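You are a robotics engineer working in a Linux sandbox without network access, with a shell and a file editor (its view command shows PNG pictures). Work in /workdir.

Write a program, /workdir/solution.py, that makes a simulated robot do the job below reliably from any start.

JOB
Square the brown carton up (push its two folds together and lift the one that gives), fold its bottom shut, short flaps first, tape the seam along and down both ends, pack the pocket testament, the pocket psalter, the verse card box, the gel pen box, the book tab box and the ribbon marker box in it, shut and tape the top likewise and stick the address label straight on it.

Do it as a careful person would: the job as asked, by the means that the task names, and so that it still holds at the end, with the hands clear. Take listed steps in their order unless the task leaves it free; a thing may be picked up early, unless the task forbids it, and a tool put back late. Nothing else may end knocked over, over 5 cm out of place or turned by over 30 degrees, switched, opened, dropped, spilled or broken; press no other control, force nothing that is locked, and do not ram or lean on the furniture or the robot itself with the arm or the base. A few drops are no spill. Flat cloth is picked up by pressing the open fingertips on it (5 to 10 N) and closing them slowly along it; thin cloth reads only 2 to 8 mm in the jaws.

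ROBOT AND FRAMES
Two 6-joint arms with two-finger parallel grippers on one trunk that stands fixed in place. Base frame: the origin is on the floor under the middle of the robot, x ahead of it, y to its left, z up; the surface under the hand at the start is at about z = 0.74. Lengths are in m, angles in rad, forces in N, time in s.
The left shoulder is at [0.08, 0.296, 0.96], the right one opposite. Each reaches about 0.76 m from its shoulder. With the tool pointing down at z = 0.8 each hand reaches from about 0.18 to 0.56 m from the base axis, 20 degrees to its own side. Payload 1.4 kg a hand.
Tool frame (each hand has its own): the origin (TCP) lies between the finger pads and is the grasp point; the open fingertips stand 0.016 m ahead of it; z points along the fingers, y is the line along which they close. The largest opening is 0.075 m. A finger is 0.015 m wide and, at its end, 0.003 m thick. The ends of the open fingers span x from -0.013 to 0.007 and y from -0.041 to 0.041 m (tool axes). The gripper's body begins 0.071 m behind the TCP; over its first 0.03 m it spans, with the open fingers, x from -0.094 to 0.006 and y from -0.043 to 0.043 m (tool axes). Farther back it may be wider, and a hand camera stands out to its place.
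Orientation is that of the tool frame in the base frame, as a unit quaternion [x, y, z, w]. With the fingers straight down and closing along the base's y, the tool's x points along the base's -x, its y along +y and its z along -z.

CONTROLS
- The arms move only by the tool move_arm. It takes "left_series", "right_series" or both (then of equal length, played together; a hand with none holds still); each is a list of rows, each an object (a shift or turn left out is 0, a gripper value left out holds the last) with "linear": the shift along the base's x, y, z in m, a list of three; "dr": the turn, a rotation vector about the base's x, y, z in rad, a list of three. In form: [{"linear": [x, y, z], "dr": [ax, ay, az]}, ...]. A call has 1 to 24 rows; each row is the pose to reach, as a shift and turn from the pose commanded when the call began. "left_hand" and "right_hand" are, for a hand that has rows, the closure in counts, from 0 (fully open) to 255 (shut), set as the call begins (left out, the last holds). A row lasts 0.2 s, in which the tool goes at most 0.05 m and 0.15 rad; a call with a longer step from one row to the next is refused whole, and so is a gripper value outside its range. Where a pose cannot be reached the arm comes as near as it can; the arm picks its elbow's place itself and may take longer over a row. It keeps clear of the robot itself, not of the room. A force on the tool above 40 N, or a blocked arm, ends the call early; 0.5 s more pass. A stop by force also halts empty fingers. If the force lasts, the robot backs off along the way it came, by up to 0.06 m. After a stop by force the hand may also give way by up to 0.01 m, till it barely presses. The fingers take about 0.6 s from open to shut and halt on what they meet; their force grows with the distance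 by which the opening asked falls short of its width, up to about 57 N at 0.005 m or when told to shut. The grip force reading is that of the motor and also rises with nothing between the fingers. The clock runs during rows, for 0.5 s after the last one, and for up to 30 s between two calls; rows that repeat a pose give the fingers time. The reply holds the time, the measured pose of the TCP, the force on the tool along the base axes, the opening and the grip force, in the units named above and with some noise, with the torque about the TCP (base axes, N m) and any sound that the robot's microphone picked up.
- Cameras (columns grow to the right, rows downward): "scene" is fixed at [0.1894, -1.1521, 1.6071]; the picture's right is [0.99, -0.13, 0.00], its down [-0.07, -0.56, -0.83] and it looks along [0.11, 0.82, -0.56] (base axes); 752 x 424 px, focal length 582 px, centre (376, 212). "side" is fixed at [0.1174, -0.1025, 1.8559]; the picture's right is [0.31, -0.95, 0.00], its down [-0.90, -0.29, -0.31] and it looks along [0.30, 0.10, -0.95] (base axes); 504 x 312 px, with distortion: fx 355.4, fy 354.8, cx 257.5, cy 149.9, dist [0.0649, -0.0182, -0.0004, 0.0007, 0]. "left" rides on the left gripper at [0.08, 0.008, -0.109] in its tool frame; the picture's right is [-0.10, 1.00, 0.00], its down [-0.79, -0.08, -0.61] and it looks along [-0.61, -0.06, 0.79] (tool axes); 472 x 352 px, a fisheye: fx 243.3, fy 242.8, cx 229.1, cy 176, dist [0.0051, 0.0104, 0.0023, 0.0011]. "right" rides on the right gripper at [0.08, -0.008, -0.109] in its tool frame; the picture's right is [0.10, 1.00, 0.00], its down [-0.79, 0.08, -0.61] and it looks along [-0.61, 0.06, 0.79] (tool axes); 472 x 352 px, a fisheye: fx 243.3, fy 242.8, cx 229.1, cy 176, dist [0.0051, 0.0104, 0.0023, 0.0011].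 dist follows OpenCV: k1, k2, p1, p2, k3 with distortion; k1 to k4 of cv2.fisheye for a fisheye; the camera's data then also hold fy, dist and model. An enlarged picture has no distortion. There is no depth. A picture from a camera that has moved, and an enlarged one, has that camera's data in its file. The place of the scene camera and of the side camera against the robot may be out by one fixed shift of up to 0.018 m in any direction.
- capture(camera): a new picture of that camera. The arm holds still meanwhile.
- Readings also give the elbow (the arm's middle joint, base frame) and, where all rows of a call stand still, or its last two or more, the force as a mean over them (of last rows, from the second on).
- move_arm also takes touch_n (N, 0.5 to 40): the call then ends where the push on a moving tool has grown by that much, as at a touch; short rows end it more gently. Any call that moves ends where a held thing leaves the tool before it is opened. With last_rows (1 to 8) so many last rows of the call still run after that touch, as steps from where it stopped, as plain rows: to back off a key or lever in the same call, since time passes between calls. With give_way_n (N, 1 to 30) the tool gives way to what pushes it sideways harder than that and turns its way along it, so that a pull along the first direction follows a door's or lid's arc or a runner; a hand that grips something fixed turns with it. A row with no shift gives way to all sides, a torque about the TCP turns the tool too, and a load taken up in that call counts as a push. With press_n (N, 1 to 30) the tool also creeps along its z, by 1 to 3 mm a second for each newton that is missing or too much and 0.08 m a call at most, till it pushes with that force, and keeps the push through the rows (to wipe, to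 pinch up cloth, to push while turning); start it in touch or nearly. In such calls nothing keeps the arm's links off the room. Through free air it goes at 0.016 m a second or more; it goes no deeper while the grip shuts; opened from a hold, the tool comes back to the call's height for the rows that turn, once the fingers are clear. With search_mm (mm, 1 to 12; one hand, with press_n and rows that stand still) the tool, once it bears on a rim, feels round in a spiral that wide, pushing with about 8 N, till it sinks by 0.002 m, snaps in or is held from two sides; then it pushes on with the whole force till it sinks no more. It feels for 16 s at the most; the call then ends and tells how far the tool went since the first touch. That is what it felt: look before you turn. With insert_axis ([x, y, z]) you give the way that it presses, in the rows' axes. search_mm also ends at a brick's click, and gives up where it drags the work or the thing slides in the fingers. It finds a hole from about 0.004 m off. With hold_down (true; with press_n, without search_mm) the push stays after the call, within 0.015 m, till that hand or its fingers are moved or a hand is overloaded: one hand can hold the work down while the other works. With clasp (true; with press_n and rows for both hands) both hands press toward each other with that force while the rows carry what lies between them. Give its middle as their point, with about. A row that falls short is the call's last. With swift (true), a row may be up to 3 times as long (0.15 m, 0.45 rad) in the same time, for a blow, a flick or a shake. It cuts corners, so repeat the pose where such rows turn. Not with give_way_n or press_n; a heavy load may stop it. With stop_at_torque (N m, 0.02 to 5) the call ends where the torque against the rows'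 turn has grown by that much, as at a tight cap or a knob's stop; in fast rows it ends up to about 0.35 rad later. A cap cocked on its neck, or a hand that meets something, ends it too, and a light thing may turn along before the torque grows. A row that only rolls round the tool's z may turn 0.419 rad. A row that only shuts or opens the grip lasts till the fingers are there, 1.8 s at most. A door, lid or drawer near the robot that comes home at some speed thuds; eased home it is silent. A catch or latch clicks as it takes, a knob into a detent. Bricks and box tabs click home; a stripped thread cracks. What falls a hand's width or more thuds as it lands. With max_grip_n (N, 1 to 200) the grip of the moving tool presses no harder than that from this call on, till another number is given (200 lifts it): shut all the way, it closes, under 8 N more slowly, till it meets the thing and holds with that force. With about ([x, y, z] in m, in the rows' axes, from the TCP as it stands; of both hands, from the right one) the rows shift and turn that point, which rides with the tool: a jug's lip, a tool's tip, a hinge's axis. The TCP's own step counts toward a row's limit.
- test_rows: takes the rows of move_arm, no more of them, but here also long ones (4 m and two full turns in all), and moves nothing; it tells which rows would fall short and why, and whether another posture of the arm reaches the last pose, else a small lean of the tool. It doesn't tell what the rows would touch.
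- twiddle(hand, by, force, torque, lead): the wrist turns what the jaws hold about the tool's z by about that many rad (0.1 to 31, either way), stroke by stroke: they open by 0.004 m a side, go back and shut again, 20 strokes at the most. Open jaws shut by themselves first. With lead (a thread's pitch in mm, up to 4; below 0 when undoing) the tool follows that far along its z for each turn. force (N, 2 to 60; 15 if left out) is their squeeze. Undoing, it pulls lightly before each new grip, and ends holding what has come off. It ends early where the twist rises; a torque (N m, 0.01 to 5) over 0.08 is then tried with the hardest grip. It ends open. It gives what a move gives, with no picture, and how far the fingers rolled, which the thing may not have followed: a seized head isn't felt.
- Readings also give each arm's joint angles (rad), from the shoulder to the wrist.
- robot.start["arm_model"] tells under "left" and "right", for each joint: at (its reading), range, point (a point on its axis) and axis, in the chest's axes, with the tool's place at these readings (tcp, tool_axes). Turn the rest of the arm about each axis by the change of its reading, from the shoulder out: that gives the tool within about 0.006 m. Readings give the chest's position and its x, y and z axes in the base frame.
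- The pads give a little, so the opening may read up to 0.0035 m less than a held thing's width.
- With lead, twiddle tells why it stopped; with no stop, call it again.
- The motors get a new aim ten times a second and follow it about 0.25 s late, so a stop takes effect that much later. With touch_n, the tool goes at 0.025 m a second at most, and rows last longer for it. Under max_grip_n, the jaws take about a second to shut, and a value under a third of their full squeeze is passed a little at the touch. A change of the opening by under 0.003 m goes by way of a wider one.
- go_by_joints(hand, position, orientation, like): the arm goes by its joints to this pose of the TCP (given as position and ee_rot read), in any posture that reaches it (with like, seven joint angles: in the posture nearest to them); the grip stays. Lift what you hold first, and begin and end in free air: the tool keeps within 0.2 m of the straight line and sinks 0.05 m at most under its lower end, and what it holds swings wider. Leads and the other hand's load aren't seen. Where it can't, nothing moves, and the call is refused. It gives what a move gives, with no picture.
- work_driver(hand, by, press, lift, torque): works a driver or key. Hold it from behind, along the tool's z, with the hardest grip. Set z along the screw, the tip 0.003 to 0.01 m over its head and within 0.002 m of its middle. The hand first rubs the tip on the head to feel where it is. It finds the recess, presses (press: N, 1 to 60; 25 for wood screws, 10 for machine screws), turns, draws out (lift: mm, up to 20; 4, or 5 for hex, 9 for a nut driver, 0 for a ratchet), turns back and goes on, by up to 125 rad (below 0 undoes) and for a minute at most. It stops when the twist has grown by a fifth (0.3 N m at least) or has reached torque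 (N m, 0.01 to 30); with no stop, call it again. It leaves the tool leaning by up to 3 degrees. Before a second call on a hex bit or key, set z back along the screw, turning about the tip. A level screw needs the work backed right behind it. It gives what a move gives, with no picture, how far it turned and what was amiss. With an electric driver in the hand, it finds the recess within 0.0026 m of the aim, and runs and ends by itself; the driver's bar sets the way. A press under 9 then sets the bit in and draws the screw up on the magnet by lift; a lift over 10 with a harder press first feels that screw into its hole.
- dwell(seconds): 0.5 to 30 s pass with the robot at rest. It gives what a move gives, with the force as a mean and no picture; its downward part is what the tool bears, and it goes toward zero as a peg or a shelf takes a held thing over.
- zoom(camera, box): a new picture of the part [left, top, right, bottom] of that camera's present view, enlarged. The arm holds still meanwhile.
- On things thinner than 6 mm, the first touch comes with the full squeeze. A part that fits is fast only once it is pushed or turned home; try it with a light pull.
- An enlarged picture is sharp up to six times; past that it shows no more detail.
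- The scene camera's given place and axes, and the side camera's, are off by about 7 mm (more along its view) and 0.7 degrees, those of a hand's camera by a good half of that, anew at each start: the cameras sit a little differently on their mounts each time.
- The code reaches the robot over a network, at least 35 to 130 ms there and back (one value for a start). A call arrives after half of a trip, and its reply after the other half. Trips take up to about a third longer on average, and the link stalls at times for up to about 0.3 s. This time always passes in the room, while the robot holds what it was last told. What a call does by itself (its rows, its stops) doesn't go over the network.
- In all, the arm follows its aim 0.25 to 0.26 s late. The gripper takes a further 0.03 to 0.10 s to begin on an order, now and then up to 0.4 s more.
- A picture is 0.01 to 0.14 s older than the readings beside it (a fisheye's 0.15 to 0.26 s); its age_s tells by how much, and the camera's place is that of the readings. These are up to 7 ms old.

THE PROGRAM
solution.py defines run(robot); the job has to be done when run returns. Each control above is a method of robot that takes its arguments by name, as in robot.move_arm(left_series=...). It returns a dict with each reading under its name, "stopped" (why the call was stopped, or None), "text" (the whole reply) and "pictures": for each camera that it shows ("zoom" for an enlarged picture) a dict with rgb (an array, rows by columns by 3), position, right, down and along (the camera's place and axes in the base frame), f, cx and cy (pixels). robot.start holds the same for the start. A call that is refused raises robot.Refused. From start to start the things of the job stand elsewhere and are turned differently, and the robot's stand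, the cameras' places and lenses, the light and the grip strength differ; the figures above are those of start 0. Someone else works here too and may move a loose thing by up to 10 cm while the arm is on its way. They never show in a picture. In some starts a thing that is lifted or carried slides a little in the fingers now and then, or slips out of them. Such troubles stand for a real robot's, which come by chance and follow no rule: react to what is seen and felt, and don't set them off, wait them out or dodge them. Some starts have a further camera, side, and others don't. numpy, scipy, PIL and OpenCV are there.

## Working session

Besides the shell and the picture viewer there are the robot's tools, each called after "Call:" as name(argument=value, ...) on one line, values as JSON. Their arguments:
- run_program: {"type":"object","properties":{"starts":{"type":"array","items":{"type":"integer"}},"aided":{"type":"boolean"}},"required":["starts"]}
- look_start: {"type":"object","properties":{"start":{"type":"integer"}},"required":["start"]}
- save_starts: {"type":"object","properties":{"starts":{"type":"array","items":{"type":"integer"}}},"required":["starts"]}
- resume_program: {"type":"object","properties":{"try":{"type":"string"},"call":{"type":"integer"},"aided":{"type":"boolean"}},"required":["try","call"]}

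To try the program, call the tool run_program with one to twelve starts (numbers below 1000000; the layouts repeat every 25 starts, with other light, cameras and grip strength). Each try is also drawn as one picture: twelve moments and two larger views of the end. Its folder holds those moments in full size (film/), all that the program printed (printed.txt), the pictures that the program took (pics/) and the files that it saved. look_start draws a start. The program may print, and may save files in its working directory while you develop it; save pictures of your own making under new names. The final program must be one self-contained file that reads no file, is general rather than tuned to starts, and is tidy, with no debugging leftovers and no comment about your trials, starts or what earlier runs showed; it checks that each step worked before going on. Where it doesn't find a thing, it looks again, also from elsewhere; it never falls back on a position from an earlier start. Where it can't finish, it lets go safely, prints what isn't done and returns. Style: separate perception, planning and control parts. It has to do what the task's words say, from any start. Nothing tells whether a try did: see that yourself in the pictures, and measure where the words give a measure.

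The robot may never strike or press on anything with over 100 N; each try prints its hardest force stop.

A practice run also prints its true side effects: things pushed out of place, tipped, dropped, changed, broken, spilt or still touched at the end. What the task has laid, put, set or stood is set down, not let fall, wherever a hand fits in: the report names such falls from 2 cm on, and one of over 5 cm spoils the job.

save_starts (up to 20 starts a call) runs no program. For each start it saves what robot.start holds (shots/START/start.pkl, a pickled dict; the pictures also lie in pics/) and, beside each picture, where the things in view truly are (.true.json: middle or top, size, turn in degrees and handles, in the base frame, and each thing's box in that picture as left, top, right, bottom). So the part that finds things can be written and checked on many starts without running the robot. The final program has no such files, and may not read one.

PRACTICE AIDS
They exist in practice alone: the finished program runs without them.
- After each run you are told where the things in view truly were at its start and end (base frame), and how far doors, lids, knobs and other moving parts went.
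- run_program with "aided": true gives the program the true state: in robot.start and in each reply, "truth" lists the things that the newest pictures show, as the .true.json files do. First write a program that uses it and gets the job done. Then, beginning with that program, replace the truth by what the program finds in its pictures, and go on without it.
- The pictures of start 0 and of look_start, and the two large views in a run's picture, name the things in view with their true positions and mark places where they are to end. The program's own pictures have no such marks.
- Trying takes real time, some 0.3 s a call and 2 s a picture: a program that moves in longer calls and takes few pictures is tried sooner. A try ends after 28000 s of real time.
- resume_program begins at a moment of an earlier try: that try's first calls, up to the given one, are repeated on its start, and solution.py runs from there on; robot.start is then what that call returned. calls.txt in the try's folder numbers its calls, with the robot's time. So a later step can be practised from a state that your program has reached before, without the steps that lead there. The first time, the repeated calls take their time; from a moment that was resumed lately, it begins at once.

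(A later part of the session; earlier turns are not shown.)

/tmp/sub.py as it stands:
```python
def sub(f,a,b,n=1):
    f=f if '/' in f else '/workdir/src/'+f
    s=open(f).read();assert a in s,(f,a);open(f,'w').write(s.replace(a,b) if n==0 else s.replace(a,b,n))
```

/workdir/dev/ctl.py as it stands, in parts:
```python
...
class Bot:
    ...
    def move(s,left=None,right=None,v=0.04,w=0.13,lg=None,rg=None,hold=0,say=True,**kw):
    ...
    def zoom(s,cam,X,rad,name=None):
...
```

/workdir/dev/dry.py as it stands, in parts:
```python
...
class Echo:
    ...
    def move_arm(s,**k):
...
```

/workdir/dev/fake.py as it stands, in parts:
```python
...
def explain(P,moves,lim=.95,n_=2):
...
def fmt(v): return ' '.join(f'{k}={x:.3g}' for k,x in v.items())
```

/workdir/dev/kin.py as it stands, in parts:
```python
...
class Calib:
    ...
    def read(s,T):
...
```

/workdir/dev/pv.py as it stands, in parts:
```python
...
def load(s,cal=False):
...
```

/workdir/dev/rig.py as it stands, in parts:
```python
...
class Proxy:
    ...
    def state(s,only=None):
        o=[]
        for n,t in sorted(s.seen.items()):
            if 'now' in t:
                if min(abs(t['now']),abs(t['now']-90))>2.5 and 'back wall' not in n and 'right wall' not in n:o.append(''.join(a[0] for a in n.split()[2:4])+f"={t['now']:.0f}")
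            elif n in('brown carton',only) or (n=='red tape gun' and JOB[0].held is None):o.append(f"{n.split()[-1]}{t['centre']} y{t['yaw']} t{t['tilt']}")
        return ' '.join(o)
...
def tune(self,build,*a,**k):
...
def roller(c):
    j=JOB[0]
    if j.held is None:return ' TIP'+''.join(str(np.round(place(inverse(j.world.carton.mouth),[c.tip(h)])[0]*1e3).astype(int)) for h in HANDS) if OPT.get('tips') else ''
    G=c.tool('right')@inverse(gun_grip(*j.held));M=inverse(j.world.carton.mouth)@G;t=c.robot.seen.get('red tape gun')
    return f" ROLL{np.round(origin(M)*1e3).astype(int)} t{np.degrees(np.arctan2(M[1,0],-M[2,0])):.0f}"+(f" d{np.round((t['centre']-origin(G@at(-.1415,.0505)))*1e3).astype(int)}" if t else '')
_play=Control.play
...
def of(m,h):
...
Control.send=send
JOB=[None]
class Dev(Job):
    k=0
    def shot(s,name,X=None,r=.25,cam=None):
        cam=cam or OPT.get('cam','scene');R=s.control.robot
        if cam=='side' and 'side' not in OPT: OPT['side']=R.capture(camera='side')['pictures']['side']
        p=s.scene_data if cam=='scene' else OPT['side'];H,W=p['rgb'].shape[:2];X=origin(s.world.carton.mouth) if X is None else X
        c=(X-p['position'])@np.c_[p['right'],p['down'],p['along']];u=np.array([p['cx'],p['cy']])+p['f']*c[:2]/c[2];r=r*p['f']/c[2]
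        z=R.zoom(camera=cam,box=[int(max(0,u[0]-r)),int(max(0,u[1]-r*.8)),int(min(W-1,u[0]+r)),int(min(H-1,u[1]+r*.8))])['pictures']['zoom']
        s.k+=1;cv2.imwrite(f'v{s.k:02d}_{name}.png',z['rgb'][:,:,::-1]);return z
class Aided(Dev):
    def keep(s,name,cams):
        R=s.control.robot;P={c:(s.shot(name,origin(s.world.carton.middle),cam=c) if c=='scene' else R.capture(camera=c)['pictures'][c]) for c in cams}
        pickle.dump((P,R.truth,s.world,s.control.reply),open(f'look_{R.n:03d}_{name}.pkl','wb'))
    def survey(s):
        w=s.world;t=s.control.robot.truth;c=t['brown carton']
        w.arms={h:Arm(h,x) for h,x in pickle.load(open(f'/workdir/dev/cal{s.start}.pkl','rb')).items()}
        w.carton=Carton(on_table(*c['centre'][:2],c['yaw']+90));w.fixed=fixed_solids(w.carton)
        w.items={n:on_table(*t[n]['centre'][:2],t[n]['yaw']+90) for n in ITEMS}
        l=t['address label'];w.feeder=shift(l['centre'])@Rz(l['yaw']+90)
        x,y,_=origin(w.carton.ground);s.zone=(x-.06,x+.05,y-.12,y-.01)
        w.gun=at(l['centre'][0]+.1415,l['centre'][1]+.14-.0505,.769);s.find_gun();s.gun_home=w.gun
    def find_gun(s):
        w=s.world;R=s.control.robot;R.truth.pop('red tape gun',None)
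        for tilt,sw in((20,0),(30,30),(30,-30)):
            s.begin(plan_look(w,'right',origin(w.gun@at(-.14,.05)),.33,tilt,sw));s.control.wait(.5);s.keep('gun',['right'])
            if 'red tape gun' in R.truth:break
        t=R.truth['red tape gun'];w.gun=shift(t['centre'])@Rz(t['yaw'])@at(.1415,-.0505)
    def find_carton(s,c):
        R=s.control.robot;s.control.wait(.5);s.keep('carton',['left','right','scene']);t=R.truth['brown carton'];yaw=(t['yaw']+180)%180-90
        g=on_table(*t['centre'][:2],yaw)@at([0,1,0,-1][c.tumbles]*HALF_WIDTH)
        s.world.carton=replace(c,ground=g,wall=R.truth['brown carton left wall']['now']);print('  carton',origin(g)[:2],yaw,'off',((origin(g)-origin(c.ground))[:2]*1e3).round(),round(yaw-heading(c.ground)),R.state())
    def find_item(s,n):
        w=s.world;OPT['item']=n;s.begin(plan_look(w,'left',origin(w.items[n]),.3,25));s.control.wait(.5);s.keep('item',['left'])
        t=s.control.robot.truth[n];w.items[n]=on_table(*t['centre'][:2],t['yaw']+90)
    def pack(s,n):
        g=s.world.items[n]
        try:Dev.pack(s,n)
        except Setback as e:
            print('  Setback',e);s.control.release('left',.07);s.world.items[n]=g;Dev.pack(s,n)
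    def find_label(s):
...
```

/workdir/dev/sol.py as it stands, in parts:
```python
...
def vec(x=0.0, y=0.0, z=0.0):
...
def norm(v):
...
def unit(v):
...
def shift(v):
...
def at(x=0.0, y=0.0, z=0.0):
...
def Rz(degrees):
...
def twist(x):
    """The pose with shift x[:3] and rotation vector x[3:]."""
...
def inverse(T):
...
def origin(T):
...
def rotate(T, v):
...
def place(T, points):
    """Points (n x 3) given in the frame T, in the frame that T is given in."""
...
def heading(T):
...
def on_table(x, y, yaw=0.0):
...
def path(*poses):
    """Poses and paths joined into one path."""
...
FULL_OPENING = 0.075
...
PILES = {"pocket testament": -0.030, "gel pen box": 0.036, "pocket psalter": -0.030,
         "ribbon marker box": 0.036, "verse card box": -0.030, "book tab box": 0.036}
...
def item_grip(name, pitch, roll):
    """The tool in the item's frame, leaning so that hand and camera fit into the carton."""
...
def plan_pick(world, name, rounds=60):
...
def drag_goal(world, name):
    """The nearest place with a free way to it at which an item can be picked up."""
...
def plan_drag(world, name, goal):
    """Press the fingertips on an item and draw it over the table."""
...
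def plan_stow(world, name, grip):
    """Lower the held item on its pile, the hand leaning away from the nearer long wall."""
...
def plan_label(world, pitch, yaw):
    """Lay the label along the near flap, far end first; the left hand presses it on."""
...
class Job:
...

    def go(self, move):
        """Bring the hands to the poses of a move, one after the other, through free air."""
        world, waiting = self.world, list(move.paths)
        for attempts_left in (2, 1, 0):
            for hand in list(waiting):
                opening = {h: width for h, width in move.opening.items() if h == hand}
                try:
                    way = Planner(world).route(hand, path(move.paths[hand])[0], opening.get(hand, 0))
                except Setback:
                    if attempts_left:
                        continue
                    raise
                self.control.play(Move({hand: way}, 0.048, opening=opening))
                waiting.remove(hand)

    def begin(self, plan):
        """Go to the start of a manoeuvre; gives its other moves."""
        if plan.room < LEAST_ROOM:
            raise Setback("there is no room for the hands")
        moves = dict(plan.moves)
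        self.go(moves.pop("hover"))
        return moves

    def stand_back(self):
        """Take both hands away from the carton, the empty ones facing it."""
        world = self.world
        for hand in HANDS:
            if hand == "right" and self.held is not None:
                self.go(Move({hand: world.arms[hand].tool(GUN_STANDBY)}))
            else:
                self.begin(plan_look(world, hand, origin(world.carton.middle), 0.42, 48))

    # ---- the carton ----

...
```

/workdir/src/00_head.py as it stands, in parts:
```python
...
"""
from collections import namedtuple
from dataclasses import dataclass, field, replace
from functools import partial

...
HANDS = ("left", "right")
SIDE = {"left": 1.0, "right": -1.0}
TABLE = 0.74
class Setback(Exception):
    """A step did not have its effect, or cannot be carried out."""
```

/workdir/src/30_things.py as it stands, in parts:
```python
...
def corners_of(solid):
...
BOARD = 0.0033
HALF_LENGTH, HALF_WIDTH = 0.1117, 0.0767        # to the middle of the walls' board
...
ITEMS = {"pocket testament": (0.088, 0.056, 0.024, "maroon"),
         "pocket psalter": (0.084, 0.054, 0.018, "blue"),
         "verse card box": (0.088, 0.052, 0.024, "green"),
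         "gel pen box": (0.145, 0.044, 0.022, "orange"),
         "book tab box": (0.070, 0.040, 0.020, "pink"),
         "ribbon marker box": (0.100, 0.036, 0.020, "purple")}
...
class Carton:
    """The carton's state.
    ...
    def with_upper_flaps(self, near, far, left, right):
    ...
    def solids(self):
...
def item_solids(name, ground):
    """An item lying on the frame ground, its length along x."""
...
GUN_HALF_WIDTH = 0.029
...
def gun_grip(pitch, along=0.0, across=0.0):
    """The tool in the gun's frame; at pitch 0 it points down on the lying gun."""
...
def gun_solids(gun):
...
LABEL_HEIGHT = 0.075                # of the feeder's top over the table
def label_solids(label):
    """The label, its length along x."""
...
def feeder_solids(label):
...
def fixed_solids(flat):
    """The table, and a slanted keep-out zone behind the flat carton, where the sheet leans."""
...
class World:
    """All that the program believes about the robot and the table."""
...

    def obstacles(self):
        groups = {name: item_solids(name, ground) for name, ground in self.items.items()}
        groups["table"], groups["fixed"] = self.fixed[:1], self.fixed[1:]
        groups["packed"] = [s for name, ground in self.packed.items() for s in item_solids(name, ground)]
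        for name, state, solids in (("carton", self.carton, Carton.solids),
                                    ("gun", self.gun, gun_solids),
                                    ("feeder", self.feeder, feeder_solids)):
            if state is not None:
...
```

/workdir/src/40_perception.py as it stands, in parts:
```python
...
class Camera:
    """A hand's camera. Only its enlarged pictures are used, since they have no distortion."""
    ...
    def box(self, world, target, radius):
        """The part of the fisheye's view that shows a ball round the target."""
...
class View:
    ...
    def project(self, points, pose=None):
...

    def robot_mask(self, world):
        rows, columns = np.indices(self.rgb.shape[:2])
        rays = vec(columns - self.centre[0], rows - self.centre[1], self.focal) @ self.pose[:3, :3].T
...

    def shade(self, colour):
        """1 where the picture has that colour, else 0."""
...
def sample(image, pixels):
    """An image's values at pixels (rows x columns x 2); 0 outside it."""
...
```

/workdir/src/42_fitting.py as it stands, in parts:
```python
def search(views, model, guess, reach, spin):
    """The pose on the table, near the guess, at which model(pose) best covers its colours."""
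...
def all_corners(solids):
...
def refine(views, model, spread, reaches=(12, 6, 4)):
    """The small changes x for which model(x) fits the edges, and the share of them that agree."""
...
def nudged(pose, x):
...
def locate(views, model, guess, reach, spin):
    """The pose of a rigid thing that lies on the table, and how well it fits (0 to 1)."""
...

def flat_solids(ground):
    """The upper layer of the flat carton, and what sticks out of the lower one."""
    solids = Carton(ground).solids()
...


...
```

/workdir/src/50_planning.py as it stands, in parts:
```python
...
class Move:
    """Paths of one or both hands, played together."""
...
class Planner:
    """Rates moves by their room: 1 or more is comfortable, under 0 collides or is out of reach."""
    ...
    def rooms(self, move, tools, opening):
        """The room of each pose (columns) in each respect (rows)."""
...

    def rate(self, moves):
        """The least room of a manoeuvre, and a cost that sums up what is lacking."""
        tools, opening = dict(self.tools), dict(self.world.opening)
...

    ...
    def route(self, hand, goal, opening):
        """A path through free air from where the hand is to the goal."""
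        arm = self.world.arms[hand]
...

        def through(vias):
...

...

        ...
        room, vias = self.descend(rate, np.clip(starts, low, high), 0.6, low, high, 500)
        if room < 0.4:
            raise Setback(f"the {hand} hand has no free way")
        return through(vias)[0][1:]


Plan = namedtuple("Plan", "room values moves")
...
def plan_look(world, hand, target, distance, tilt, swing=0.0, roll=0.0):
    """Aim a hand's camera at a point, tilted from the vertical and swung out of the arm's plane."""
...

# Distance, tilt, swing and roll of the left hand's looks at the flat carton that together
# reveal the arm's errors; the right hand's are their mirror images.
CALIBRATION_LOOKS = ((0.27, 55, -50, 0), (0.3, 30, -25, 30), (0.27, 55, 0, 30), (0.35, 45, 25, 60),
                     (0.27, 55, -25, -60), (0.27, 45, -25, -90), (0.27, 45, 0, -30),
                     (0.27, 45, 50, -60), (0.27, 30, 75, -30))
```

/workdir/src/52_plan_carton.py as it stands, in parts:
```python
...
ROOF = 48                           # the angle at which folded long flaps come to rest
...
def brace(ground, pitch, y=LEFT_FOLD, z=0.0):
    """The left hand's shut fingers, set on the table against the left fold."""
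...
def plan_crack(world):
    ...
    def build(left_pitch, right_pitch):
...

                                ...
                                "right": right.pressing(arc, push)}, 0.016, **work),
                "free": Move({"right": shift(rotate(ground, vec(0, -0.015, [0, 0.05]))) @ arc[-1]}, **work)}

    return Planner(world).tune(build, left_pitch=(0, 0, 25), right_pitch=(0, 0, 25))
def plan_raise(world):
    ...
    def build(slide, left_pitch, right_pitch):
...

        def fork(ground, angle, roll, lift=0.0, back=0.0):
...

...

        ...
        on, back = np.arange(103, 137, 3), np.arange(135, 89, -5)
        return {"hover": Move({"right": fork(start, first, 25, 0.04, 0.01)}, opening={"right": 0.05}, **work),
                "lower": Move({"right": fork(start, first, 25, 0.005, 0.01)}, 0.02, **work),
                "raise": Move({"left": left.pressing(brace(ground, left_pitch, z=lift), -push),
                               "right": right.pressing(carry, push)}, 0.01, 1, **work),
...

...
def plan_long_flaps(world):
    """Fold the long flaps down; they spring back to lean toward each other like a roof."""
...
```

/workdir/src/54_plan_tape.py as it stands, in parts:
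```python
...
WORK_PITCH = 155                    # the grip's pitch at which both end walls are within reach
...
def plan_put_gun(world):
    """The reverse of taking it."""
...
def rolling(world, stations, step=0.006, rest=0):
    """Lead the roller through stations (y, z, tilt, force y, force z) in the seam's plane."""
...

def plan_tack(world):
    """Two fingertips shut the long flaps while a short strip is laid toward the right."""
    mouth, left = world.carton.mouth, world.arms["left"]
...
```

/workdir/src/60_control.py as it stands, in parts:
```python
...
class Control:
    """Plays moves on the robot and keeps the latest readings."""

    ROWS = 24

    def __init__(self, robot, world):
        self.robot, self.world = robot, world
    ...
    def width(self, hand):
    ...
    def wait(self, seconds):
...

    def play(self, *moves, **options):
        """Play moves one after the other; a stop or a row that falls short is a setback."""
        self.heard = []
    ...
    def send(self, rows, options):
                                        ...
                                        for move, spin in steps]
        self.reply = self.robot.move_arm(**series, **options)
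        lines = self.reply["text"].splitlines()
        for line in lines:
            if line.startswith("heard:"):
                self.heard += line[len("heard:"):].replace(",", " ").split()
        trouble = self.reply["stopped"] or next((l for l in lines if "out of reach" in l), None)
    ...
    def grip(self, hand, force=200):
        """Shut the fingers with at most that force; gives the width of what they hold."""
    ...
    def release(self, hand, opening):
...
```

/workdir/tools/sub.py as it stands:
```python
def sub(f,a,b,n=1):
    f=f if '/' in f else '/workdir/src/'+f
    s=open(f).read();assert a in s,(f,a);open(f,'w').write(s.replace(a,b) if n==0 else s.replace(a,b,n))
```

```bash
cd /workdir; python3 - <<'E'
import sys;sys.path.insert(0,'tools')
from sub import sub
sub('00_head.py','''from collections import namedtuple
''','''from collections import namedtuple
from contextlib import contextmanager, suppress
''')
sub('00_head.py','''cannot be carried out."""
''','''cannot be carried out."""


def require(condition, complaint):
    if not condition:
        raise Setback(complaint)
''')
sub('30_things.py','''    def obstacles(self):
''','''    def hold_gun(self, hold):
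        self.gun, self.hold = None, np.array(hold, float)
        self.load["right"] = gun_solids(inverse(gun_grip(*hold)))

    def obstacles(self):
''')
sub('40_perception.py','''    def robot_mask(self, world):
''','''    def disregard(self, solids):
        """Leave out of all fits what these solids cover."""
        near = [s for s in solids if place(inverse(self.pose), corners_of(s))[:, 2].min() > 0.02]
        self.clear *= 1 - self.mask([s._replace(half=s.half + 0.008) for s in near])
        return self

    def robot_mask(self, world):
''')
sub('42_fitting.py','''def flat_solids(ground):
''','''def coverage(views, solids):
    """The solid angles of the solids' pictures that have their colour, and that have not."""
    areas = np.zeros(2)
    for view in views:
        for colour in {solid.colour for solid in solids} - {None}:
            mask = view.mask([solid for solid in solids if solid.colour == colour]) * view.clear
            right = (mask * view.shade(colour)).sum()
            areas += np.array([right, mask.sum() - right]) / view.focal ** 2
    return areas


def agreement(views, solids):
    return coverage(views, solids) @ (1, -1)


def fit_carton(views, guess, reach):
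    """The carton's pose and angles near those guessed, and how well they fit."""
    ground = search(views, lambda ground: replace(guess, ground=ground).solids(), guess.ground, reach, 25)

    def varied(x):
        carton = replace(guess, ground=nudged(ground, x), wall=guess.wall + x[3])
        return carton.with_upper_flaps(*(carton.upper_flaps + x[4:])) if len(x) > 4 else carton

    spread = [0.01, 0.01, 5, 3] + [2] * 4 * (guess.tumbles % 2)
    x, quality = refine(views, lambda x: varied(x).solids(), spread, (20, 10, 5))
    return varied(x), quality


def fit_hold(views, tool, guess):
    """How the tool holds the gun, and how well that fits."""
    def model(hold):
        return gun_solids(tool @ inverse(gun_grip(*hold)))

    trials = [guess + (pitch, along, 0) for pitch in range(-40, 31, 4) for along in (-0.015, 0, 0.015)]
    hold = max(trials, key=lambda trial: agreement(views, model(trial)))
    x, quality = refine(views, lambda x: model(hold + x), [3, 0.004, 0.002])
    return hold + x, quality


def taped_shares(views, carton):
    """For each part of the strip that is in view, the share of it that has the tape's colour."""
    u, mouth, shares = np.linspace(0, 1, 12), carton.mouth, {}
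    wall = HALF_LENGTH + BOARD / 2
    parts = {"left end": (vec(0, wall, -0.008 - 0.03 * u), vec(y=1)),
             "seam": (vec(0, (2 * u - 1) * (wall - 0.01), 0), vec(z=1)),
             "right end": (vec(0, -wall, -0.008 - 0.03 * u), vec(y=-1))}
    for name, (line, normal) in parts.items():
        points = place(mouth, line[:, None] + vec([-0.014, -0.008, 0.008, 0.014]))
        taped = seen = 0.0
        for view in views:
            if unit(origin(view.pose) - points[0, 0]) @ rotate(mouth, normal) > 0.2:
                clear = sample(view.clear, view.project(points))
                seen += clear.sum(1)
                taped += (clear * sample(view.shade("tape"), view.project(points))).sum(1)
        if np.mean(seen > 1) > 0.5:
            shares[name] = np.mean((taped > 0.3 * seen)[seen > 1])
    return shares


def flat_solids(ground):
''')
sub('50_planning.py','''# Distance, tilt, swing and roll of the left''','''def plan_stand_back(world, hand):
    """Take a hand away from the carton; an empty one faces it from there."""
    if hand == "right" and world.hold is not None:
        return Plan(1.0, {}, {"hover": Move({hand: world.arms[hand].tool(GUN_STANDBY)})})
    return plan_look(world, hand, origin(world.carton.middle), 0.42, 48, 15 * (hand == "right"))


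GUN_STANDBY = np.array([-0.75, -0.35, -0.35, 0.45, 0.0, 0.0])

# Distance, tilt, swing and roll of the left''')
sub('54_plan_tape.py','''def plan_tack(world):
''','''def plan_show_gun(world):
    """Hold the gun over the seam as if at work, for the left camera to see."""
    def build(y, tilt):
        return {"hover": replace(rolling(world, [(y, 0.095, tilt, 0, 0)]), touch=())}

    return Planner(world).tune(build, y=(-0.05, -0.12, 0.0), tilt=(40, 20, 60))


def plan_tack(world):
''')
sub('60_control.py','''    ROWS = 24
''','''    ROWS = 24
    LEAST_ROOM = -0.7       # the covering balls are this much more cautious than need be
''')
sub('60_control.py','''    def play(self, *moves, **options):
''','''    def zoom(self, hand, box):
        self.wait(0.5)      # pictures lag behind the readings
        return self.robot.zoom(camera=hand, box=box)["pictures"]["zoom"]

    def play(self, *moves, **options):
''')
sub('60_control.py','''        self.reply = self.robot.move_arm(**series, **options)
''','''        try:
            self.reply = self.robot.move_arm(**series, **options)
        except self.robot.Refused as refusal:
            raise Setback(refusal) from refusal
''')
open('src/60_control.py','a').write('''
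    def go(self, move):
        """Bring the hands to the poses of a move, one after the other, through free air."""
        waiting = list(move.paths)
        for rounds_left in (1, 0):
            for hand in list(waiting):
                own = move.of(hand)
                way = Planner(self.world).route(hand, path(own.paths[hand])[0], own.opening.get(hand, 0))
                if way is not None:
                    self.play(Move({hand: way}, 0.048, opening=own.opening))
                    waiting.remove(hand)
            require(not waiting or (rounds_left and len(waiting) < len(move.paths)), "a hand has no free way")

    def begin(self, plan):
        """Go to the start of a manoeuvre; gives its other moves."""
        require(plan.room > self.LEAST_ROOM, "there is no room for the hands")
        moves = dict(plan.moves)
        self.go(moves.pop("hover"))
        return moves

    def stand_back(self, *hands):
        for hand in hands or HANDS:
            self.begin(plan_stand_back(self.world, hand))

    def withdraw(self):
        """After a setback, draw each hand that is near something back and up."""
        for hand in HANDS:
            tool = self.world.tool(hand)
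            if Planner(self.world).clearance(hand) < 0.03:
                back = tool @ at(z=0 if hand in self.world.load else -0.03)
                with suppress(Setback):
                    self.play(Move({hand: at(z=[0.01, 0.07]) @ back}, 0.015))
''')
sub('50_planning.py','''        if room < 0.4:
            raise Setback(f"the {hand} hand has no free way")
        return through(vias)[0][1:]
''','''        return through(vias)[0][1:] if room > 0.4 else None
''')
sub('50_planning.py','''from where the hand is to the goal."""''','''from where the hand is to the goal, or None."""''')
sub('50_planning.py','''    def rate(self, moves):
''','''    def clearance(self, hand):
        """How far the arm and its load are now from the nearest thing."""
        return self.rooms(Move({hand: self.tools[hand]}), self.tools, self.world.opening)[1, 0] * self.FREE_ROOM

    def rate(self, moves):
''')
# crack: both hands end free; raise: self-contained
sub('52_plan_carton.py','''                "free": Move({"right": shift(rotate(ground, vec(0, -0.015, [0, 0.05]))) @ arc[-1]}, **work)}
''','''                "free": Move({"right": shift(rotate(ground, vec(0, -0.015, [0, 0.05]))) @ arc[-1],
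                              "left": brace(ground, left_pitch, [0.118, 0.125], np.array([0.005, 0.05]))},
                             **work)}
''')
sub('52_plan_carton.py','''        return {"hover": Move({"right": fork(start, first, 25, 0.04, 0.01)}, opening={"right": 0.05}, **work),
                "lower": Move({"right": fork(start, first, 25, 0.005, 0.01)}, 0.02, **work),
''','''        return {"hover": Move({"left": brace(start, left_pitch, 0.125, 0.05),
                               "right": fork(start, first, 25, 0.04, 0.01)},
                              opening={"left": 0.0, "right": 0.05}, **work),
                "lower": Move({"left": brace(start, left_pitch, z=0.012),
                               "right": fork(start, first, 25, 0.005, 0.01)}, 0.02, **work),
                "brace": Move({"left": brace(start, left_pitch)}, 0.004, **work),
''')
E
cat > src/45_scout.py <<'E'
class Scout:
    """Leads the hand cameras to where they see a thing, and enters what they find in the world."""

    FOUND = 0.4         # the least share of a model's outline that must be seen

    def __init__(self, control):
        self.control, self.world = control, control.world
        self.cameras = {hand: Camera(control.robot.start, hand) for hand in HANDS}

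    def glance(self, hand, target, radius):
        """A view of a ball round the target, from where the hand is."""
        camera = self.cameras[hand]
        return camera.view(self.world, self.control.zoom(hand, camera.box(self.world, target, radius)))

    def look(self, hand, target, radius, *stance):
        self.control.begin(plan_look(self.world, hand, target, *stance))
        return self.glance(hand, target, radius)

    def stayed(self, solids, hands):
        """Whether a thing is still where it was, as the hands that have come close see it."""
        corners = all_corners(solids)
        middle = corners.mean(0)
        views = [self.glance(hand, middle, norm(corners - middle).max() + 0.04) for hand in hands]
        x, quality = refine(views, lambda x: [s._replace(pose=at(*x) @ s.pose) for s in solids],
                            [0.01, 0.01], (20, 10))
        return quality > self.FOUND and norm(x) < 0.006

    # ---- the first look round ----

    def survey(self):
        self.calibrate()
        world = self.world
        x, y, _ = origin(world.carton.ground)
        world.zone = (x - 0.06, x + 0.05, y - 0.12, y - 0.01)
        world.gun = on_table(x + 0.14, y - 0.4) @ at(z=GUN_HALF_WIDTH)
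        world.feeder = on_table(x, y - 0.5) @ at(z=LABEL_HEIGHT)
        self.find_gun()
        self.find_label()
        world.gun_home = world.gun
        self.control.stand_back("right")
        self.overview(ITEMS)

    def calibrate(self):
        """Find the flat carton, and from many views of it the errors of both arms."""
        world = self.world
        table, sheet = fixed_solids(Carton(on_table(0.36, 0.03)))
        table = table._replace(pose=at(z=0.06) @ table.pose)        # with what is not yet known on it
        world.fixed = [table, sheet]
        wide = [self.look(hand, vec(0.43, y, TABLE), 0.4, 0.4, 20) for hand, y in (("right", -0.3), ("left", 0.2))]
        ground = search(wide, flat_solids, on_table(0.41, 0.03), 0.2, 40)
        world.fixed = [table, fixed_solids(Carton(ground))[1]]
        middle, views = origin(ground @ at(y=-HALF_WIDTH)), []
        for hand, s in SIDE.items():
            for distance, tilt, swing, roll in CALIBRATION_LOOKS:
                with suppress(Setback):
                    views.append(self.look(hand, middle, 0.27, distance, tilt, s * swing, s * roll))
        arms, ground, qualities = calibrate(views, ground)
        require(np.sum(qualities > 0.3) >= 15, "the views of the flat carton disagree")
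        world.arms, world.carton = arms, Carton(ground)
        world.fixed = fixed_solids(world.carton)

    # ---- the carton ----

    def carton_views(self):
        """Two views of the carton, with the hands out of the way."""
        world, middle = self.world, origin(self.world.carton.middle)
        self.control.stand_back()
        views = [self.glance("left", middle, 0.3)]
        views.append(self.glance("right", middle, 0.3) if world.hold is None else
                     self.look("left", middle, 0.3, 0.36, 60, -40))
        others = [s for name, group in world.obstacles().items() if name in ("gun", *world.items) for s in group]
        others += [s._replace(pose=world.tool(hand) @ s.pose) for hand, load in world.load.items() for s in load]
        return [view.disregard(others) for view in views]

    def find_carton(self, *states):
        """See where the carton is and in which of the states; gives the views."""
        states, views = states or [self.world.carton], self.carton_views()
        for reach in (0.04, 0.14):
            fits = [fit_carton(views, state, reach) for state in states]
            carton, quality = max(fits, key=lambda fit: agreement(views, fit[0].solids()))
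            if quality > self.FOUND:
                self.world.carton = carton
                return views
        raise Setback("the carton is not to be seen")

    def bare_parts(self, views):
        """The parts of the upper end that are seen to lack tape."""
        return {part for part, share in taped_shares(views, self.world.carton).items() if share < 0.75}

    # ---- the gun and the label ----

    STANCES = ((0.33, 20), (0.4, 35, 30), (0.4, 35, -30))

    def find_gun(self):
        world = self.world
        for stance in self.STANCES:
            view = self.look("right", origin(world.gun @ at(-0.14, 0.05)), stance[0] - 0.06, *stance)
            gun, quality = locate([view], gun_solids, world.gun, 0.15, 50)
            if quality > self.FOUND:
                world.gun = gun
                return
        raise Setback("the tape gun is not to be seen")

    def find_hold(self):
        """See how the gun sits in the right hand."""
        world, control = self.world, self.control
        control.begin(plan_show_gun(world))
        middle = origin(world.tool("right") @ inverse(gun_grip(*world.hold)) @ at(-0.12, 0.05))
        views = [self.look("left", middle, 0.2, 0.28, 60, swing) for swing in (-35, 5)]
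        hold, quality = fit_hold(views, control.tool("right"), world.hold)
        require(quality > self.FOUND / 2, "the tape gun is not to be seen in the hand")
        world.hold_gun(hold)

    def find_label(self):
        world = self.world
        for stance in self.STANCES:
            views = [self.look("right", origin(world.feeder), stance[0] - 0.13, *stance)]
            rough = search(views, lambda at: label_solids(at) + feeder_solids(at), world.feeder, 0.15, 30)
            label, quality = locate(views, label_solids, rough, 0.012, 6)
            if quality > self.FOUND:
                world.feeder = label
                return
        raise Setback("the label is not to be seen on its feeder")

    def label_on_carton(self):
        """The label's pose in the frame of the carton's top, or None."""
        mouth = self.world.carton.mouth
        for stance in self.STANCES:
            view = self.look("left", origin(mouth), 0.17, *stance)
            label, quality = locate([view], label_solids, mouth @ Rz(90), 0.06, 60)
            if quality > self.FOUND:
                return inverse(mouth) @ label
        return None

    # ---- the goods ----

    def overview(self, names):
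        """Find goods anywhere on the left half of the table."""
        views, missing = [], set(names)
        for looks in ([(0.33, 0.28, 10, 0), (0.58, 0.28, 35, 0)], [(0.6, 0.15, 35, -25), (0.4, 0.45, 25, 20)]):
            for x, y, tilt, swing in looks if missing else ():
                views.append(self.look("left", vec(x, y, TABLE), 0.3, 0.38, tilt, swing))
                views[-1].disregard(self.world.carton.solids())
            for name in sorted(missing):
                ground, quality = locate(views, partial(item_solids, name), on_table(0.48, 0.28), 0.3, 90)
                if quality > self.FOUND:
                    self.world.items[name] = ground
                    missing.remove(name)
        require(not missing, f"not to be seen: {', '.join(missing)}")

    def find_item(self, name):
        world = self.world
        for swing in (0, 25):
            view = self.look("left", origin(world.items[name]), 0.17, 0.3, 25, swing)
            ground, quality = locate([view.disregard(world.carton.solids())], partial(item_solids, name),
                                     world.items[name], 0.12, 90)
            if quality > self.FOUND:
                world.items[name] = ground
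                return
            self.overview([name])
        raise Setback(f"the {name} is not to be seen clearly")

    def sees_packed(self, name, berth):
        for tilt, swing in ((20, -40), (10, 0)):
            view = self.look("left", origin(berth), 0.13, 0.33, tilt, swing)
            model = partial(item_solids, name)
            if agreement([view], model(search([view], model, berth, 0.04, 30))) > 0:
                return True
        return False
E
cat > src/70_job.py <<'E'
# ======================================================================================
# The job
# ======================================================================================

SWIVEL_GRIP = 12        # so light that the gun's handle turns between the pads
LIGHT_GRIP = 20


class Job:
    """The steps of the job. Each does what is left of it, so that it can be tried again."""

    TRIES = 5

    def __init__(self, robot):
        self.world = World()
        self.control = Control(robot, self.world)
        self.scout = Scout(self.control)
        self.bare = set()               # the parts of the upper end that still need tape
        self.item_grip = None           # the left tool in the frame of the item that it holds
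        self.label_grip = None

    def steps(self):
        goods = [(f"pack the {name}", partial(self.pack, name)) for name in PILES]
        return [("find the things", self.scout.survey), ("square the carton", self.square),
                ("stand it bottom up", partial(self.tumble, 1)), ("fold the bottom", self.fold),
                ("tape the bottom", self.tape), ("stand it upright", partial(self.tumble, 3)), *goods,
                ("fold the top", self.fold), ("tape the top", self.tape), ("stick the label on", self.label)]

    def attempt(self, name, step):
        """Whether the step has worked, at once or after some setbacks."""
        for _ in range(self.TRIES):
            try:
                step()
                return True
            except Setback as setback:
                print(f"{name}: {setback}")
                self.control.withdraw()
        return False

    def approach(self, find, planner, solids):
        """Go to a manoeuvre's start, anew if the thing was moved meanwhile; gives plan and moves."""
        plan = planner(self.world)
        moves = self.control.begin(plan)
        if not self.scout.stayed(solids, plan.moves["hover"].paths):
            find()
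            plan = planner(self.world)
            moves = self.control.begin(plan)
        return plan, moves

    def give_up(self):
        """Put down what the hands hold, and take them away."""
        with suppress(Setback):
            if self.world.hold is not None:
                self.put_gun()
        with suppress(Setback):
            if self.world.carton:
                self.control.stand_back()

    # ---- the carton ----

    def approach_carton(self, planner):
        return self.approach(self.scout.find_carton, planner, self.world.carton.solids())

    @contextmanager
    def watching(self, wanted, *others):
        """Whatever comes of the work on the carton, see afterwards in which state it is."""
        before = self.world.carton
        try:
            yield
            self.world.carton = wanted
        except Setback as setback:
            print(setback)
            self.control.withdraw()
        self.views = self.scout.find_carton(wanted, before, *others)

    def square(self):
        world, control = self.world, self.control
        if world.carton.wall < 12:
            _, moves = self.approach_carton(plan_crack)
            with self.watching(replace(world.carton, wall=23)):
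                control.play(*moves.values())
            require(world.carton.wall >= 12, "the fold has not given")
        plan, moves = self.approach_carton(plan_raise)
        x, y, _ = origin(world.carton.ground)
        with self.watching(*(Carton(on_table(x, y - plan.values["slide"]), wall=a) for a in (85, 55))):
            control.play(*moves.values())
        require(world.carton.wall > 77, "the walls have sprung back")

    def carry(self, tumbles):
        world = self.world
        plan, moves = self.approach_carton(partial(plan_carry, tumbles=tumbles))
        ground = on_table(*(plan.values[key] for key in ("x", "y", "yaw")))
        wanted = replace(world.carton, ground=ground, tumbles=world.carton.tumbles + tumbles, wall=90)
        with self.watching(wanted):
            self.control.play(*moves.values())
        require(world.carton.tumbles == wanted.tumbles, "the carton has not turned")

    def tumble(self, tumbles):
        while self.world.carton.tumbles < tumbles:
            self.carry(1)

    def fold(self):
        world, control = self.world, self.control
        _, moves = self.approach_carton(plan_short_flaps)
        unpin = moves.pop("unpin", None)
        half_folded = world.carton.with_upper_flaps(0, 0, 90, 90)
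        with self.watching(world.carton.with_upper_flaps(ROOF, ROOF, 86, 86), half_folded):
            control.play(*moves.values())
            world.carton = half_folded
            hover, *moves = plan_long_flaps(world).moves.values()
            if unpin:
                control.go(hover.of("left"))
                control.play(*(replace(move.of("left"), rest=0) for move in moves[:3]), unpin)
                control.go(hover.of("right"))
                control.play(*(move.of("right") for move in moves[:3]), *moves[3:])
            else:
                control.go(hover)
                control.play(*moves)
        require(min(world.carton.upper_flaps) > 25, "a flap still stands up")
        self.bare = {"left end", "seam", "right end"}

    # ---- the tape ----

    def tape(self):
        world, scout = self.world, self.scout
        if self.bare and world.hold is None:
            self.take_gun()
        if "right end" in self.bare:
            self.lay(plan_tack)
            self.bare.remove("right end")
        if self.bare:
            self.lay(plan_strip)
            self.bare = scout.bare_parts(self.views)
        if not self.bare:
            self.put_gun()
            self.bare = scout.bare_parts(scout.find_carton())
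        require(not self.bare, f"no tape is seen on: {', '.join(self.bare)}")

    def take_gun(self):
        world, control, scout = self.world, self.control, self.scout
        last_seen = world.gun
        scout.find_gun()
        _, moves = self.approach(scout.find_gun, plan_take_gun, gun_solids(world.gun))
        if norm(origin(world.gun) - origin(last_seen)) > 0.025:
            world.gun_home = world.gun      # someone else has given it a new place
        control.play(moves["lower"])
        control.grip("right", SWIVEL_GRIP)
        control.play(moves["swivel"])
        control.grip("right")
        world.hold_gun((WORK_PITCH - 4, 0, 0))
        control.play(moves["lift"])

    def lay(self, planner):
        world, control = self.world, self.control
        self.scout.find_hold()
        plan, moves = self.approach_carton(planner)
        shut = world.carton.with_upper_flaps(90, 90, 90, 90)
        with self.watching(shut):
            control.play(moves.pop("hold"))
            world.carton = shut
            control.go(moves["near"])
            control.play(*moves.values(), plan.moves["hover"])
        require(min(world.carton.upper_flaps) > 75, "the tape does not hold the flaps")

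    def put_gun(self):
        world, control = self.world, self.control
        self.scout.find_hold()
        control.stand_back("left")
        moves = control.begin(plan_put_gun(world))
        control.play(moves["land"])
        control.grip("right", SWIVEL_GRIP)
        control.play(moves["swivel"])
        control.release("right", 0.05)
        world.gun, world.hold = world.gun_home, None
        control.play(moves["free"])
        self.scout.find_gun()

    # ---- the goods and the label ----

    def pack(self, name):
        world, control = self.world, self.control
        if self.item_grip is not None and control.width("left") < 0.01:
            x, y, _ = origin(control.tool("left") @ inverse(self.item_grip))
            world.items[name], self.item_grip = on_table(x, y), None
            control.release("left", FULL_OPENING)
        if self.item_grip is None:
            self.pick(name)
        plan, berth = plan_stow(world, name, self.item_grip)
        moves = control.begin(plan)
        control.play(moves["enter"], moves["land"])
        control.release("left", moves["free"].opening["left"])
        world.packed[name], self.item_grip = berth, None
        control.play(moves["free"])
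        require(self.scout.sees_packed(name, berth), f"the {name} is not to be seen in the carton")
        self.scout.find_carton()

    def pick(self, name):
        world, control = self.world, self.control
        find = partial(self.scout.find_item, name)
        find()
        for _ in range(3):
            if plan_pick(world, name).room > 0.3:
                break
            goal = drag_goal(world, name)
            control.play(*control.begin(plan_drag(world, name, goal)).values())
            world.items[name] = goal
            find()
        plan, moves = self.approach(find, partial(plan_pick, name=name), item_solids(name, world.items[name]))
        control.play(moves["lower"])
        if abs(control.grip("left", LIGHT_GRIP) - ITEMS[name][1]) > 0.006:
            control.release("left", FULL_OPENING)
            raise Setback(f"the fingers have missed the {name}")
        self.item_grip = item_grip(name, plan.values["pitch"], 0)
        del world.items[name]
        world.load["left"] = item_solids(name, inverse(self.item_grip))
        control.play(Move(plan.moves["hover"].paths))

    def label(self):
        world, control, scout = self.world, self.control, self.scout
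        scout.find_label()
        plan, moves = self.approach(scout.find_label, plan_peel, label_solids(world.feeder))
        control.play(moves["enter"])
        control.grip("right", LIGHT_GRIP)
        control.play(moves["peel"])
        control.play(*control.begin(plan_label(world, **plan.values)).values())
        scout.find_carton()
        scout.label_on_carton()


def run(robot):
    job = Job(robot)
    steps = job.steps()
    while steps and job.attempt(*steps[0]):
        del steps[0]
    if steps:
        job.give_up()
    print("Not done: " + "; ".join(name for name, _ in steps) if steps else "The carton is ready.")
E
cp dev/rig.py dev/rig_old.py; python3 - <<'E'
s=open('/workdir/dev/rig.py').read()
head=s[:s.index('JOB=[None]')].replace("JOB[0].held is None","JOB[0].world.hold is None").replace("j.held","j.world.hold").replace("np.round((t['centre']-origin(G@","np.round((origin(j.S@shift(t['centre']))-origin(G@").replace("if t else '')","if t and hasattr(j,'S') else '')")
open('/workdir/dev/rig.py','w').write(head+'''JOB=[None]
def err(A,B,m=360):return '%d,%d,%d'%(*((origin(A)-origin(B))[:2]*1e3).round(),round((heading(A)-heading(B)+m/2)%m-m/2))
def true_carton(T,tumbles):
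    t=T['brown carton'];g=on_table(*t['centre'][:2],(t['yaw']+180)%180-90)@at([0,1,0,-1][tumbles]*HALF_WIDTH)
    f=lambda e:tuple(T.get(f'brown carton {w} {e} flap',{}).get('now',-1) for w in('front','left','back','right'))
    return Carton(getattr(JOB[0],'S',np.eye(4))@g,tumbles,T['brown carton left wall']['now'],f('bottom'),f('top'))
def cs(c):return f"t{c.tumbles} w{c.wall:.0f}"+(' '+'/'.join('%.0f'%a for a in c.upper_flaps) if c.tumbles%2 else '')
Q=[]
def spy(name,show):
    f=getattr(sol,name)
    def g(*a,**k):r=f(*a,**k);Q.append(show(r));return r
    setattr(sol,name,g)
spy('refine',lambda r:'%.2f'%r[1]+('@%.0f'%(1e3*norm(r[0])) if len(r[0])==2 else ''));spy('calibrate',lambda r:'%d views min %.2f med %.2f'%(len(r[2]),r[2].min(),np.median(r[2])));spy('taped_shares',lambda r:fmt({k[0]:v for k,v in r.items()}))
class Eyes(Scout):
    pics=[];depth=0
    def glance(s,h,X,r):
        c=s.cameras[h];p=s.control.zoom(h,c.box(s.world,X,r));s.pics.append(dict(pic=p,cam=pickle.dumps(c),world=pickle.dumps(s.world)));return c.view(s.world,p)
    def compare(s,name,a,r):
        w=s.world;R=s.control.robot;T=R.truth;j=JOB[0]
        if name=='calibrate':
            if T:j.S=np.eye(4);j.S=w.carton.ground@inverse(true_carton(T,0).ground)
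            return err(w.carton.ground,np.eye(4))+' J '+str(np.degrees([a.errors[3:6] for a in w.arms.values()]).round().astype(int).ravel())
        S=getattr(j,'S',np.eye(4));P=lambda n,yaw=90:S@shift(T[n]['centre'])@Rz(T[n]['yaw']+yaw)
        if name=='find_carton':
            o=f"{err(w.carton.ground,np.eye(4))} {cs(w.carton)}"
            if T:
                t=T['brown carton'];k=[c.tumbles for c in a or[w.carton] if (abs(t['tilt']-90)<30)==c.tumbles%2];c=true_carton(T,(k or[w.carton.tumbles])[0]);o+=f" true {err(w.carton.ground,c.ground)} {cs(c)}"
                if OPT.get('lean') and(r is None or c.tumbles!=w.carton.tumbles or norm(origin(c.ground)-origin(w.carton.ground))>.008 or abs(c.wall-w.carton.wall)>6 or c.tumbles%2 and np.abs(np.subtract(c.upper_flaps,w.carton.upper_flaps)).max()>25):
                    w.carton=c;o+=' LEANED'
            return o
        if name=='find_gun':return 'home '+err(w.gun,w.gun if w.gun_home is None else w.gun_home)+(' true '+err(w.gun,P('red tape gun',0)@at(.1415,-.0505)) if 'red tape gun' in T else '')
        if name=='find_hold':
            G=s.control.tool('right')@inverse(gun_grip(*w.hold));t=R.seen.get('red tape gun')
            return '%.0f %.0f %.0f'%tuple(w.hold*(1,1e3,1e3))+(f" true {((origin(G@at(-.1415,.0505))-origin(P('red tape gun')))*1e3).round()} tilt {np.degrees(np.arccos(abs(G[2,2]))):.0f}/{t['tilt']} yaw {heading(G):.0f}/{t['yaw']}" if t else '')
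        if name=='find_label':return err(w.feeder,P('address label')) if 'address label' in T else ''
        if name=='overview':return ' '.join(err(g,P(n),180) for n,g in w.items.items() if n in T)
        if name=='find_item':OPT['item']=a[0];return err(w.items[a[0]],np.eye(4),180)+(' true '+err(w.items[a[0]],P(a[0]),180) if a[0] in T else '')
        if name=='label_on_carton':return None if r is None else err(r,Rz(90))
        return r
def logged(name):
    def g(s,*a,**k):
        r=e=None;t=time.process_time();n=len(s.pics);before=pickle.dumps(s.world);del Q[:]
        try:r=getattr(Scout,name)(s,*a,**k)
        except Setback as x:e=x
        R=s.control.robot;o=s.compare(name,a,r);j=JOB[0]
        print(f'  {"?" if e else "*"}{R.n} {name} {o} q',*Q,f'{time.process_time()-t:.0f}s');del Q[:]
        if s.pics[n:]:pickle.dump(dict(pics=s.pics[n:],args=a,truth=R.truth,S=getattr(j,'S',None),before=before,after=pickle.dumps(s.world),reply={k:v for k,v in s.control.reply.items() if k!='pictures'}),open(f'see_{R.n:04d}_{name}.pkl','wb'))
        del s.pics[n:]
        if OPT.get('lean'):
            if name in('stayed','sees_packed'):return True
            if name=='bare_parts':return set()
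            if name=='find_carton' and e:return []
        if e:raise e
        return r
    setattr(Eyes,name,g)
for n in('calibrate','stayed','find_carton','bare_parts','find_gun','find_hold','find_label','label_on_carton','overview','find_item','sees_packed'):logged(n)
class Dev(Job):
    k=0
    def __init__(s,robot):Job.__init__(s,robot);s.scout=Eyes.__new__(Eyes);s.scout.control,s.scout.world=s.control,s.world
    def shot(s,name,X=None,r=.25,cam=None):
        cam=cam or OPT.get('cam','scene');R=s.control.robot
        if cam=='side' and 'side' not in OPT: OPT['side']=R.capture(camera='side')['pictures']['side']
        p=s.scene_data if cam=='scene' else OPT['side'];H,W=p['rgb'].shape[:2];X=origin(s.world.carton.mouth) if X is None else X
        c=(X-p['position'])@np.c_[p['right'],p['down'],p['along']];u=np.array([p['cx'],p['cy']])+p['f']*c[:2]/c[2];r=r*p['f']/c[2]
        z=R.zoom(camera=cam,box=[int(max(0,u[0]-r)),int(max(0,u[1]-r*.8)),int(min(W-1,u[0]+r)),int(min(H-1,u[1]+r*.8))])['pictures']['zoom']
        s.k+=1;cv2.imwrite(f'v{s.k:02d}_{name}.png',z['rgb'][:,:,::-1]);return z
_withdraw=Control.withdraw
def withdraw(c):
    if c.world.carton:JOB[0].shot(f'setback{c.robot.n}',r=.4)
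    _withdraw(c)
Control.withdraw=withdraw
def run(robot,src=None,step=0,upto=99,tries=None,**opt):
    OPT.update(opt);R=Proxy(robot);sys.stdout=open('log.txt','w',buffering=1)
    job=JOB[0]=Dev(R)
    if tries:Dev.TRIES=tries
    if src:
        n,truth,job.scout.cameras,st=pickle.load(open(glob.glob(f'/workdir/runs/{src}/snap{step:02d}.pkl')[0],'rb'))
        R.n+=n;R.truth={**truth,**R.truth} if R.truth else {};job.world.__dict__.update(st.pop('world').__dict__);job.__dict__.update(st);job.k=0
    else: job.scene_data=robot.start['pictures']['scene'];Scout.__init__(job.scout,job.control)
    S=job.steps()
    for i in range(step,len(S)+1):
        pickle.dump((R.n,R.truth,job.scout.cameras,{k:v for k,v in job.__dict__.items() if k not in('control','scout','views')}),open(f'snap{i:02d}.pkl','wb'))
        print(f"== step {i} call {R.n} {job.control.reply['time']:.0f}s cpu {time.process_time():.0f}",S[i][0] if i<len(S) else 'end')
        if i>upto or i==len(S):
            if OPT.get('end'):job.shot('end',cam=OPT['end'])
            break
        try:
            if not job.attempt(*S[i]):print('FAIL gave up');job.give_up();break
        except Exception: print('FAIL',[f'{f.name}:{f.lineno}' for f in traceback.extract_tb(sys.exc_info()[2])][1:],repr(sys.exc_info()[1]));break
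    return job
''')
E
tools/sol "lean=1,tries=2"; cat dev/dry.py; cat tools/dry
```

```text
"""plays solution.py (a rig script) on an echoing robot"""
import sys,os,importlib.util;sys.path.insert(0,'/workdir/dev');os.makedirs('/tmp/dry',exist_ok=True);os.chdir('/tmp/dry')
import rig,pickle,lay
from sol import *
class Echo:
    Refused=RuntimeError
    def __init__(s): s.start=pickle.load(open('/workdir/shots/10/start.pkl','rb'));s.t=0
    def rep(s,aim={}):
        w=rig.JOB[0].world;r=dict(s.start,stopped=None,text='',time=s.t)
        for h in HANDS:
            T=aim.get(h,w.aim[h]);r[h+'_position']=origin(T);r[h+'_ee_rot']=Rotation.from_matrix(T[:3,:3]).as_quat();r[h+'_gripper_width']=max(.022,w.opening[h])
        return r
    def dwell(s,seconds): return s.rep()
    def move_arm(s,**k):
        w=rig.JOB[0].world;a={}
        for h in HANDS:
            if h+'_series' in k:
                r=k[h+'_series'][-1];T=twist([0,0,0]+r['dr'])@w.aim[h];T[:3,3]=origin(w.aim[h])+r['linear'];a[h]=T;n=len(k[h+'_series'])
        s.t+=.5+.2*n;return s.rep(a)
A=rig.Aided;rig.Dev.shot=A.keep=A.find_gun=A.measure_grip=lambda *a,**k:None
A.find_carton=lambda s,c,*a,**k:setattr(s.world,'carton',c)
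exec(open('/workdir/solution.py').read());run(Echo());sys.stdout=sys.__stdout__
print(''.join(l[:200].rstrip()+'\n' for l in open('log.txt') if not l.startswith(('  #','     .','=='))))
OMP_NUM_THREADS=1 python3 /workdir/dev/dry.py
```

```bash
cd /workdir; cat > dev/dry.py <<'E'
"""dry N...: the whole job on an echoing robot with ideal perception, per layout"""
import sys,os,re;sys.path.insert(0,'/workdir/dev')
import sol,pickle,lay,fake,time
from sol import *
class Echo:
    Refused=RuntimeError
    def __init__(s): s.start=pickle.load(open('/workdir/shots/10/start.pkl','rb'));s.t=0;s.name=None
    def rep(s,aim={}):
        w=J.world;r=dict(s.start,stopped=None,text='',time=s.t)
        for h in HANDS:
            T=aim.get(h,w.aim[h]);r[h+'_position']=origin(T);r[h+'_ee_rot']=Rotation.from_matrix(T[:3,:3]).as_quat();r[h+'_gripper_width']=max(ITEMS[s.name][1] if s.name and h=='left' else .022 if len(w.packed)<6 or J.bare or w.hold is not None else 0,w.opening[h])
        return r
    def dwell(s,seconds): s.t+=seconds;return s.rep()
    def move_arm(s,**k):
        w=J.world;a={}
        for h in HANDS:
            if h+'_series' in k:
                r=k[h+'_series'][-1];T=twist([0,0,0]+r['dr'])@w.aim[h];T[:3,3]=origin(w.aim[h])+r['linear'];a[h]=T;n=len(k[h+'_series'])
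        s.t+=.5+.2*n;return s.rep(a)
class V:
    def disregard(s,x):return s
class Blind(Scout):
    n=0
    def glance(s,*a):s.n+=1;return V()
    def stayed(s,*a):s.n+=len(a[1]);return True
    def calibrate(s):
        w=s.world;w.arms,w.carton,w.fixed=W.arms,W.carton,W.fixed
    def overview(s,names):s.world.items.update({n:W.items[n] for n in names})
    def find_item(s,n):s.control.robot.name=n;Scout.find_item(s,n)
def locate(v,model,g,*a):return {gun_solids:W.gun,label_solids:W.feeder if g[2,3]<.82 else g}.get(model,g),1
sol.Scout=Blind;sol.locate=locate;sol.search=lambda v,m,g,*a:g;sol.agreement=lambda *a:1;sol.fit_carton=lambda v,g,*a:(g,1);sol.fit_hold=lambda v,t,g:(g,1);sol.taped_shares=lambda *a:{}
if os.path.exists('/workdir/dev/drystubs.py'):exec(open('/workdir/dev/drystubs.py').read())
_tune=Planner.tune;LIM=float(os.environ.get('LIM',0))
def tune(self,build,*a,**k):
    p=_tune(self,build,*a,**k);n=build.__qualname__.split('.')[0][5:]
    if p.room<LIM and n!='pick':print(f'{n}{self.world.carton.tumbles}.'+re.sub(r'\[[^\]]*\]','',fake.explain(self,p.moves,p.room+.01,1)),end=' ')
    return p
Planner.tune=tune;Job.TRIES=1;sol.print=lambda x:print('<%s>'%x,end=' ')
for s in map(int,sys.argv[1:]):
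    W=fake.world(s%25,s);R=Echo();J=Job(R);t=time.time();print(s,origin(W.carton.ground)[:2],end=' ')
    for st in J.steps():
        if not J.attempt(*st):pickle.dump(J.world,open(f'/tmp/dry{s}.pkl','wb'));break
    print(f'sim {R.t:.0f} cpu {time.time()-t:.0f} pics {J.scout.n}',flush=True)
E
printf '#!/bin/bash\n/workdir/tools/build; OMP_NUM_THREADS=1 OPENBLAS_NUM_THREADS=1 python3 /workdir/dev/dry.py "$@"\n' > tools/dry; tools/dry 10 > /tmp/d1 2>&1 & sleep 1; tools/dry 0; wait; cat /tmp/d1
```

```text
0 [0.335 0.068] take_gun1.hover:r.self=-1.35 <tape the bottom: there is no room for the hands> sim 193 cpu 11 pics 19
10 [ 0.387 -0.009] <pack the pocket testament: there is no way to bring the pocket testament within reach> sim 475 cpu 23 pics 44
```

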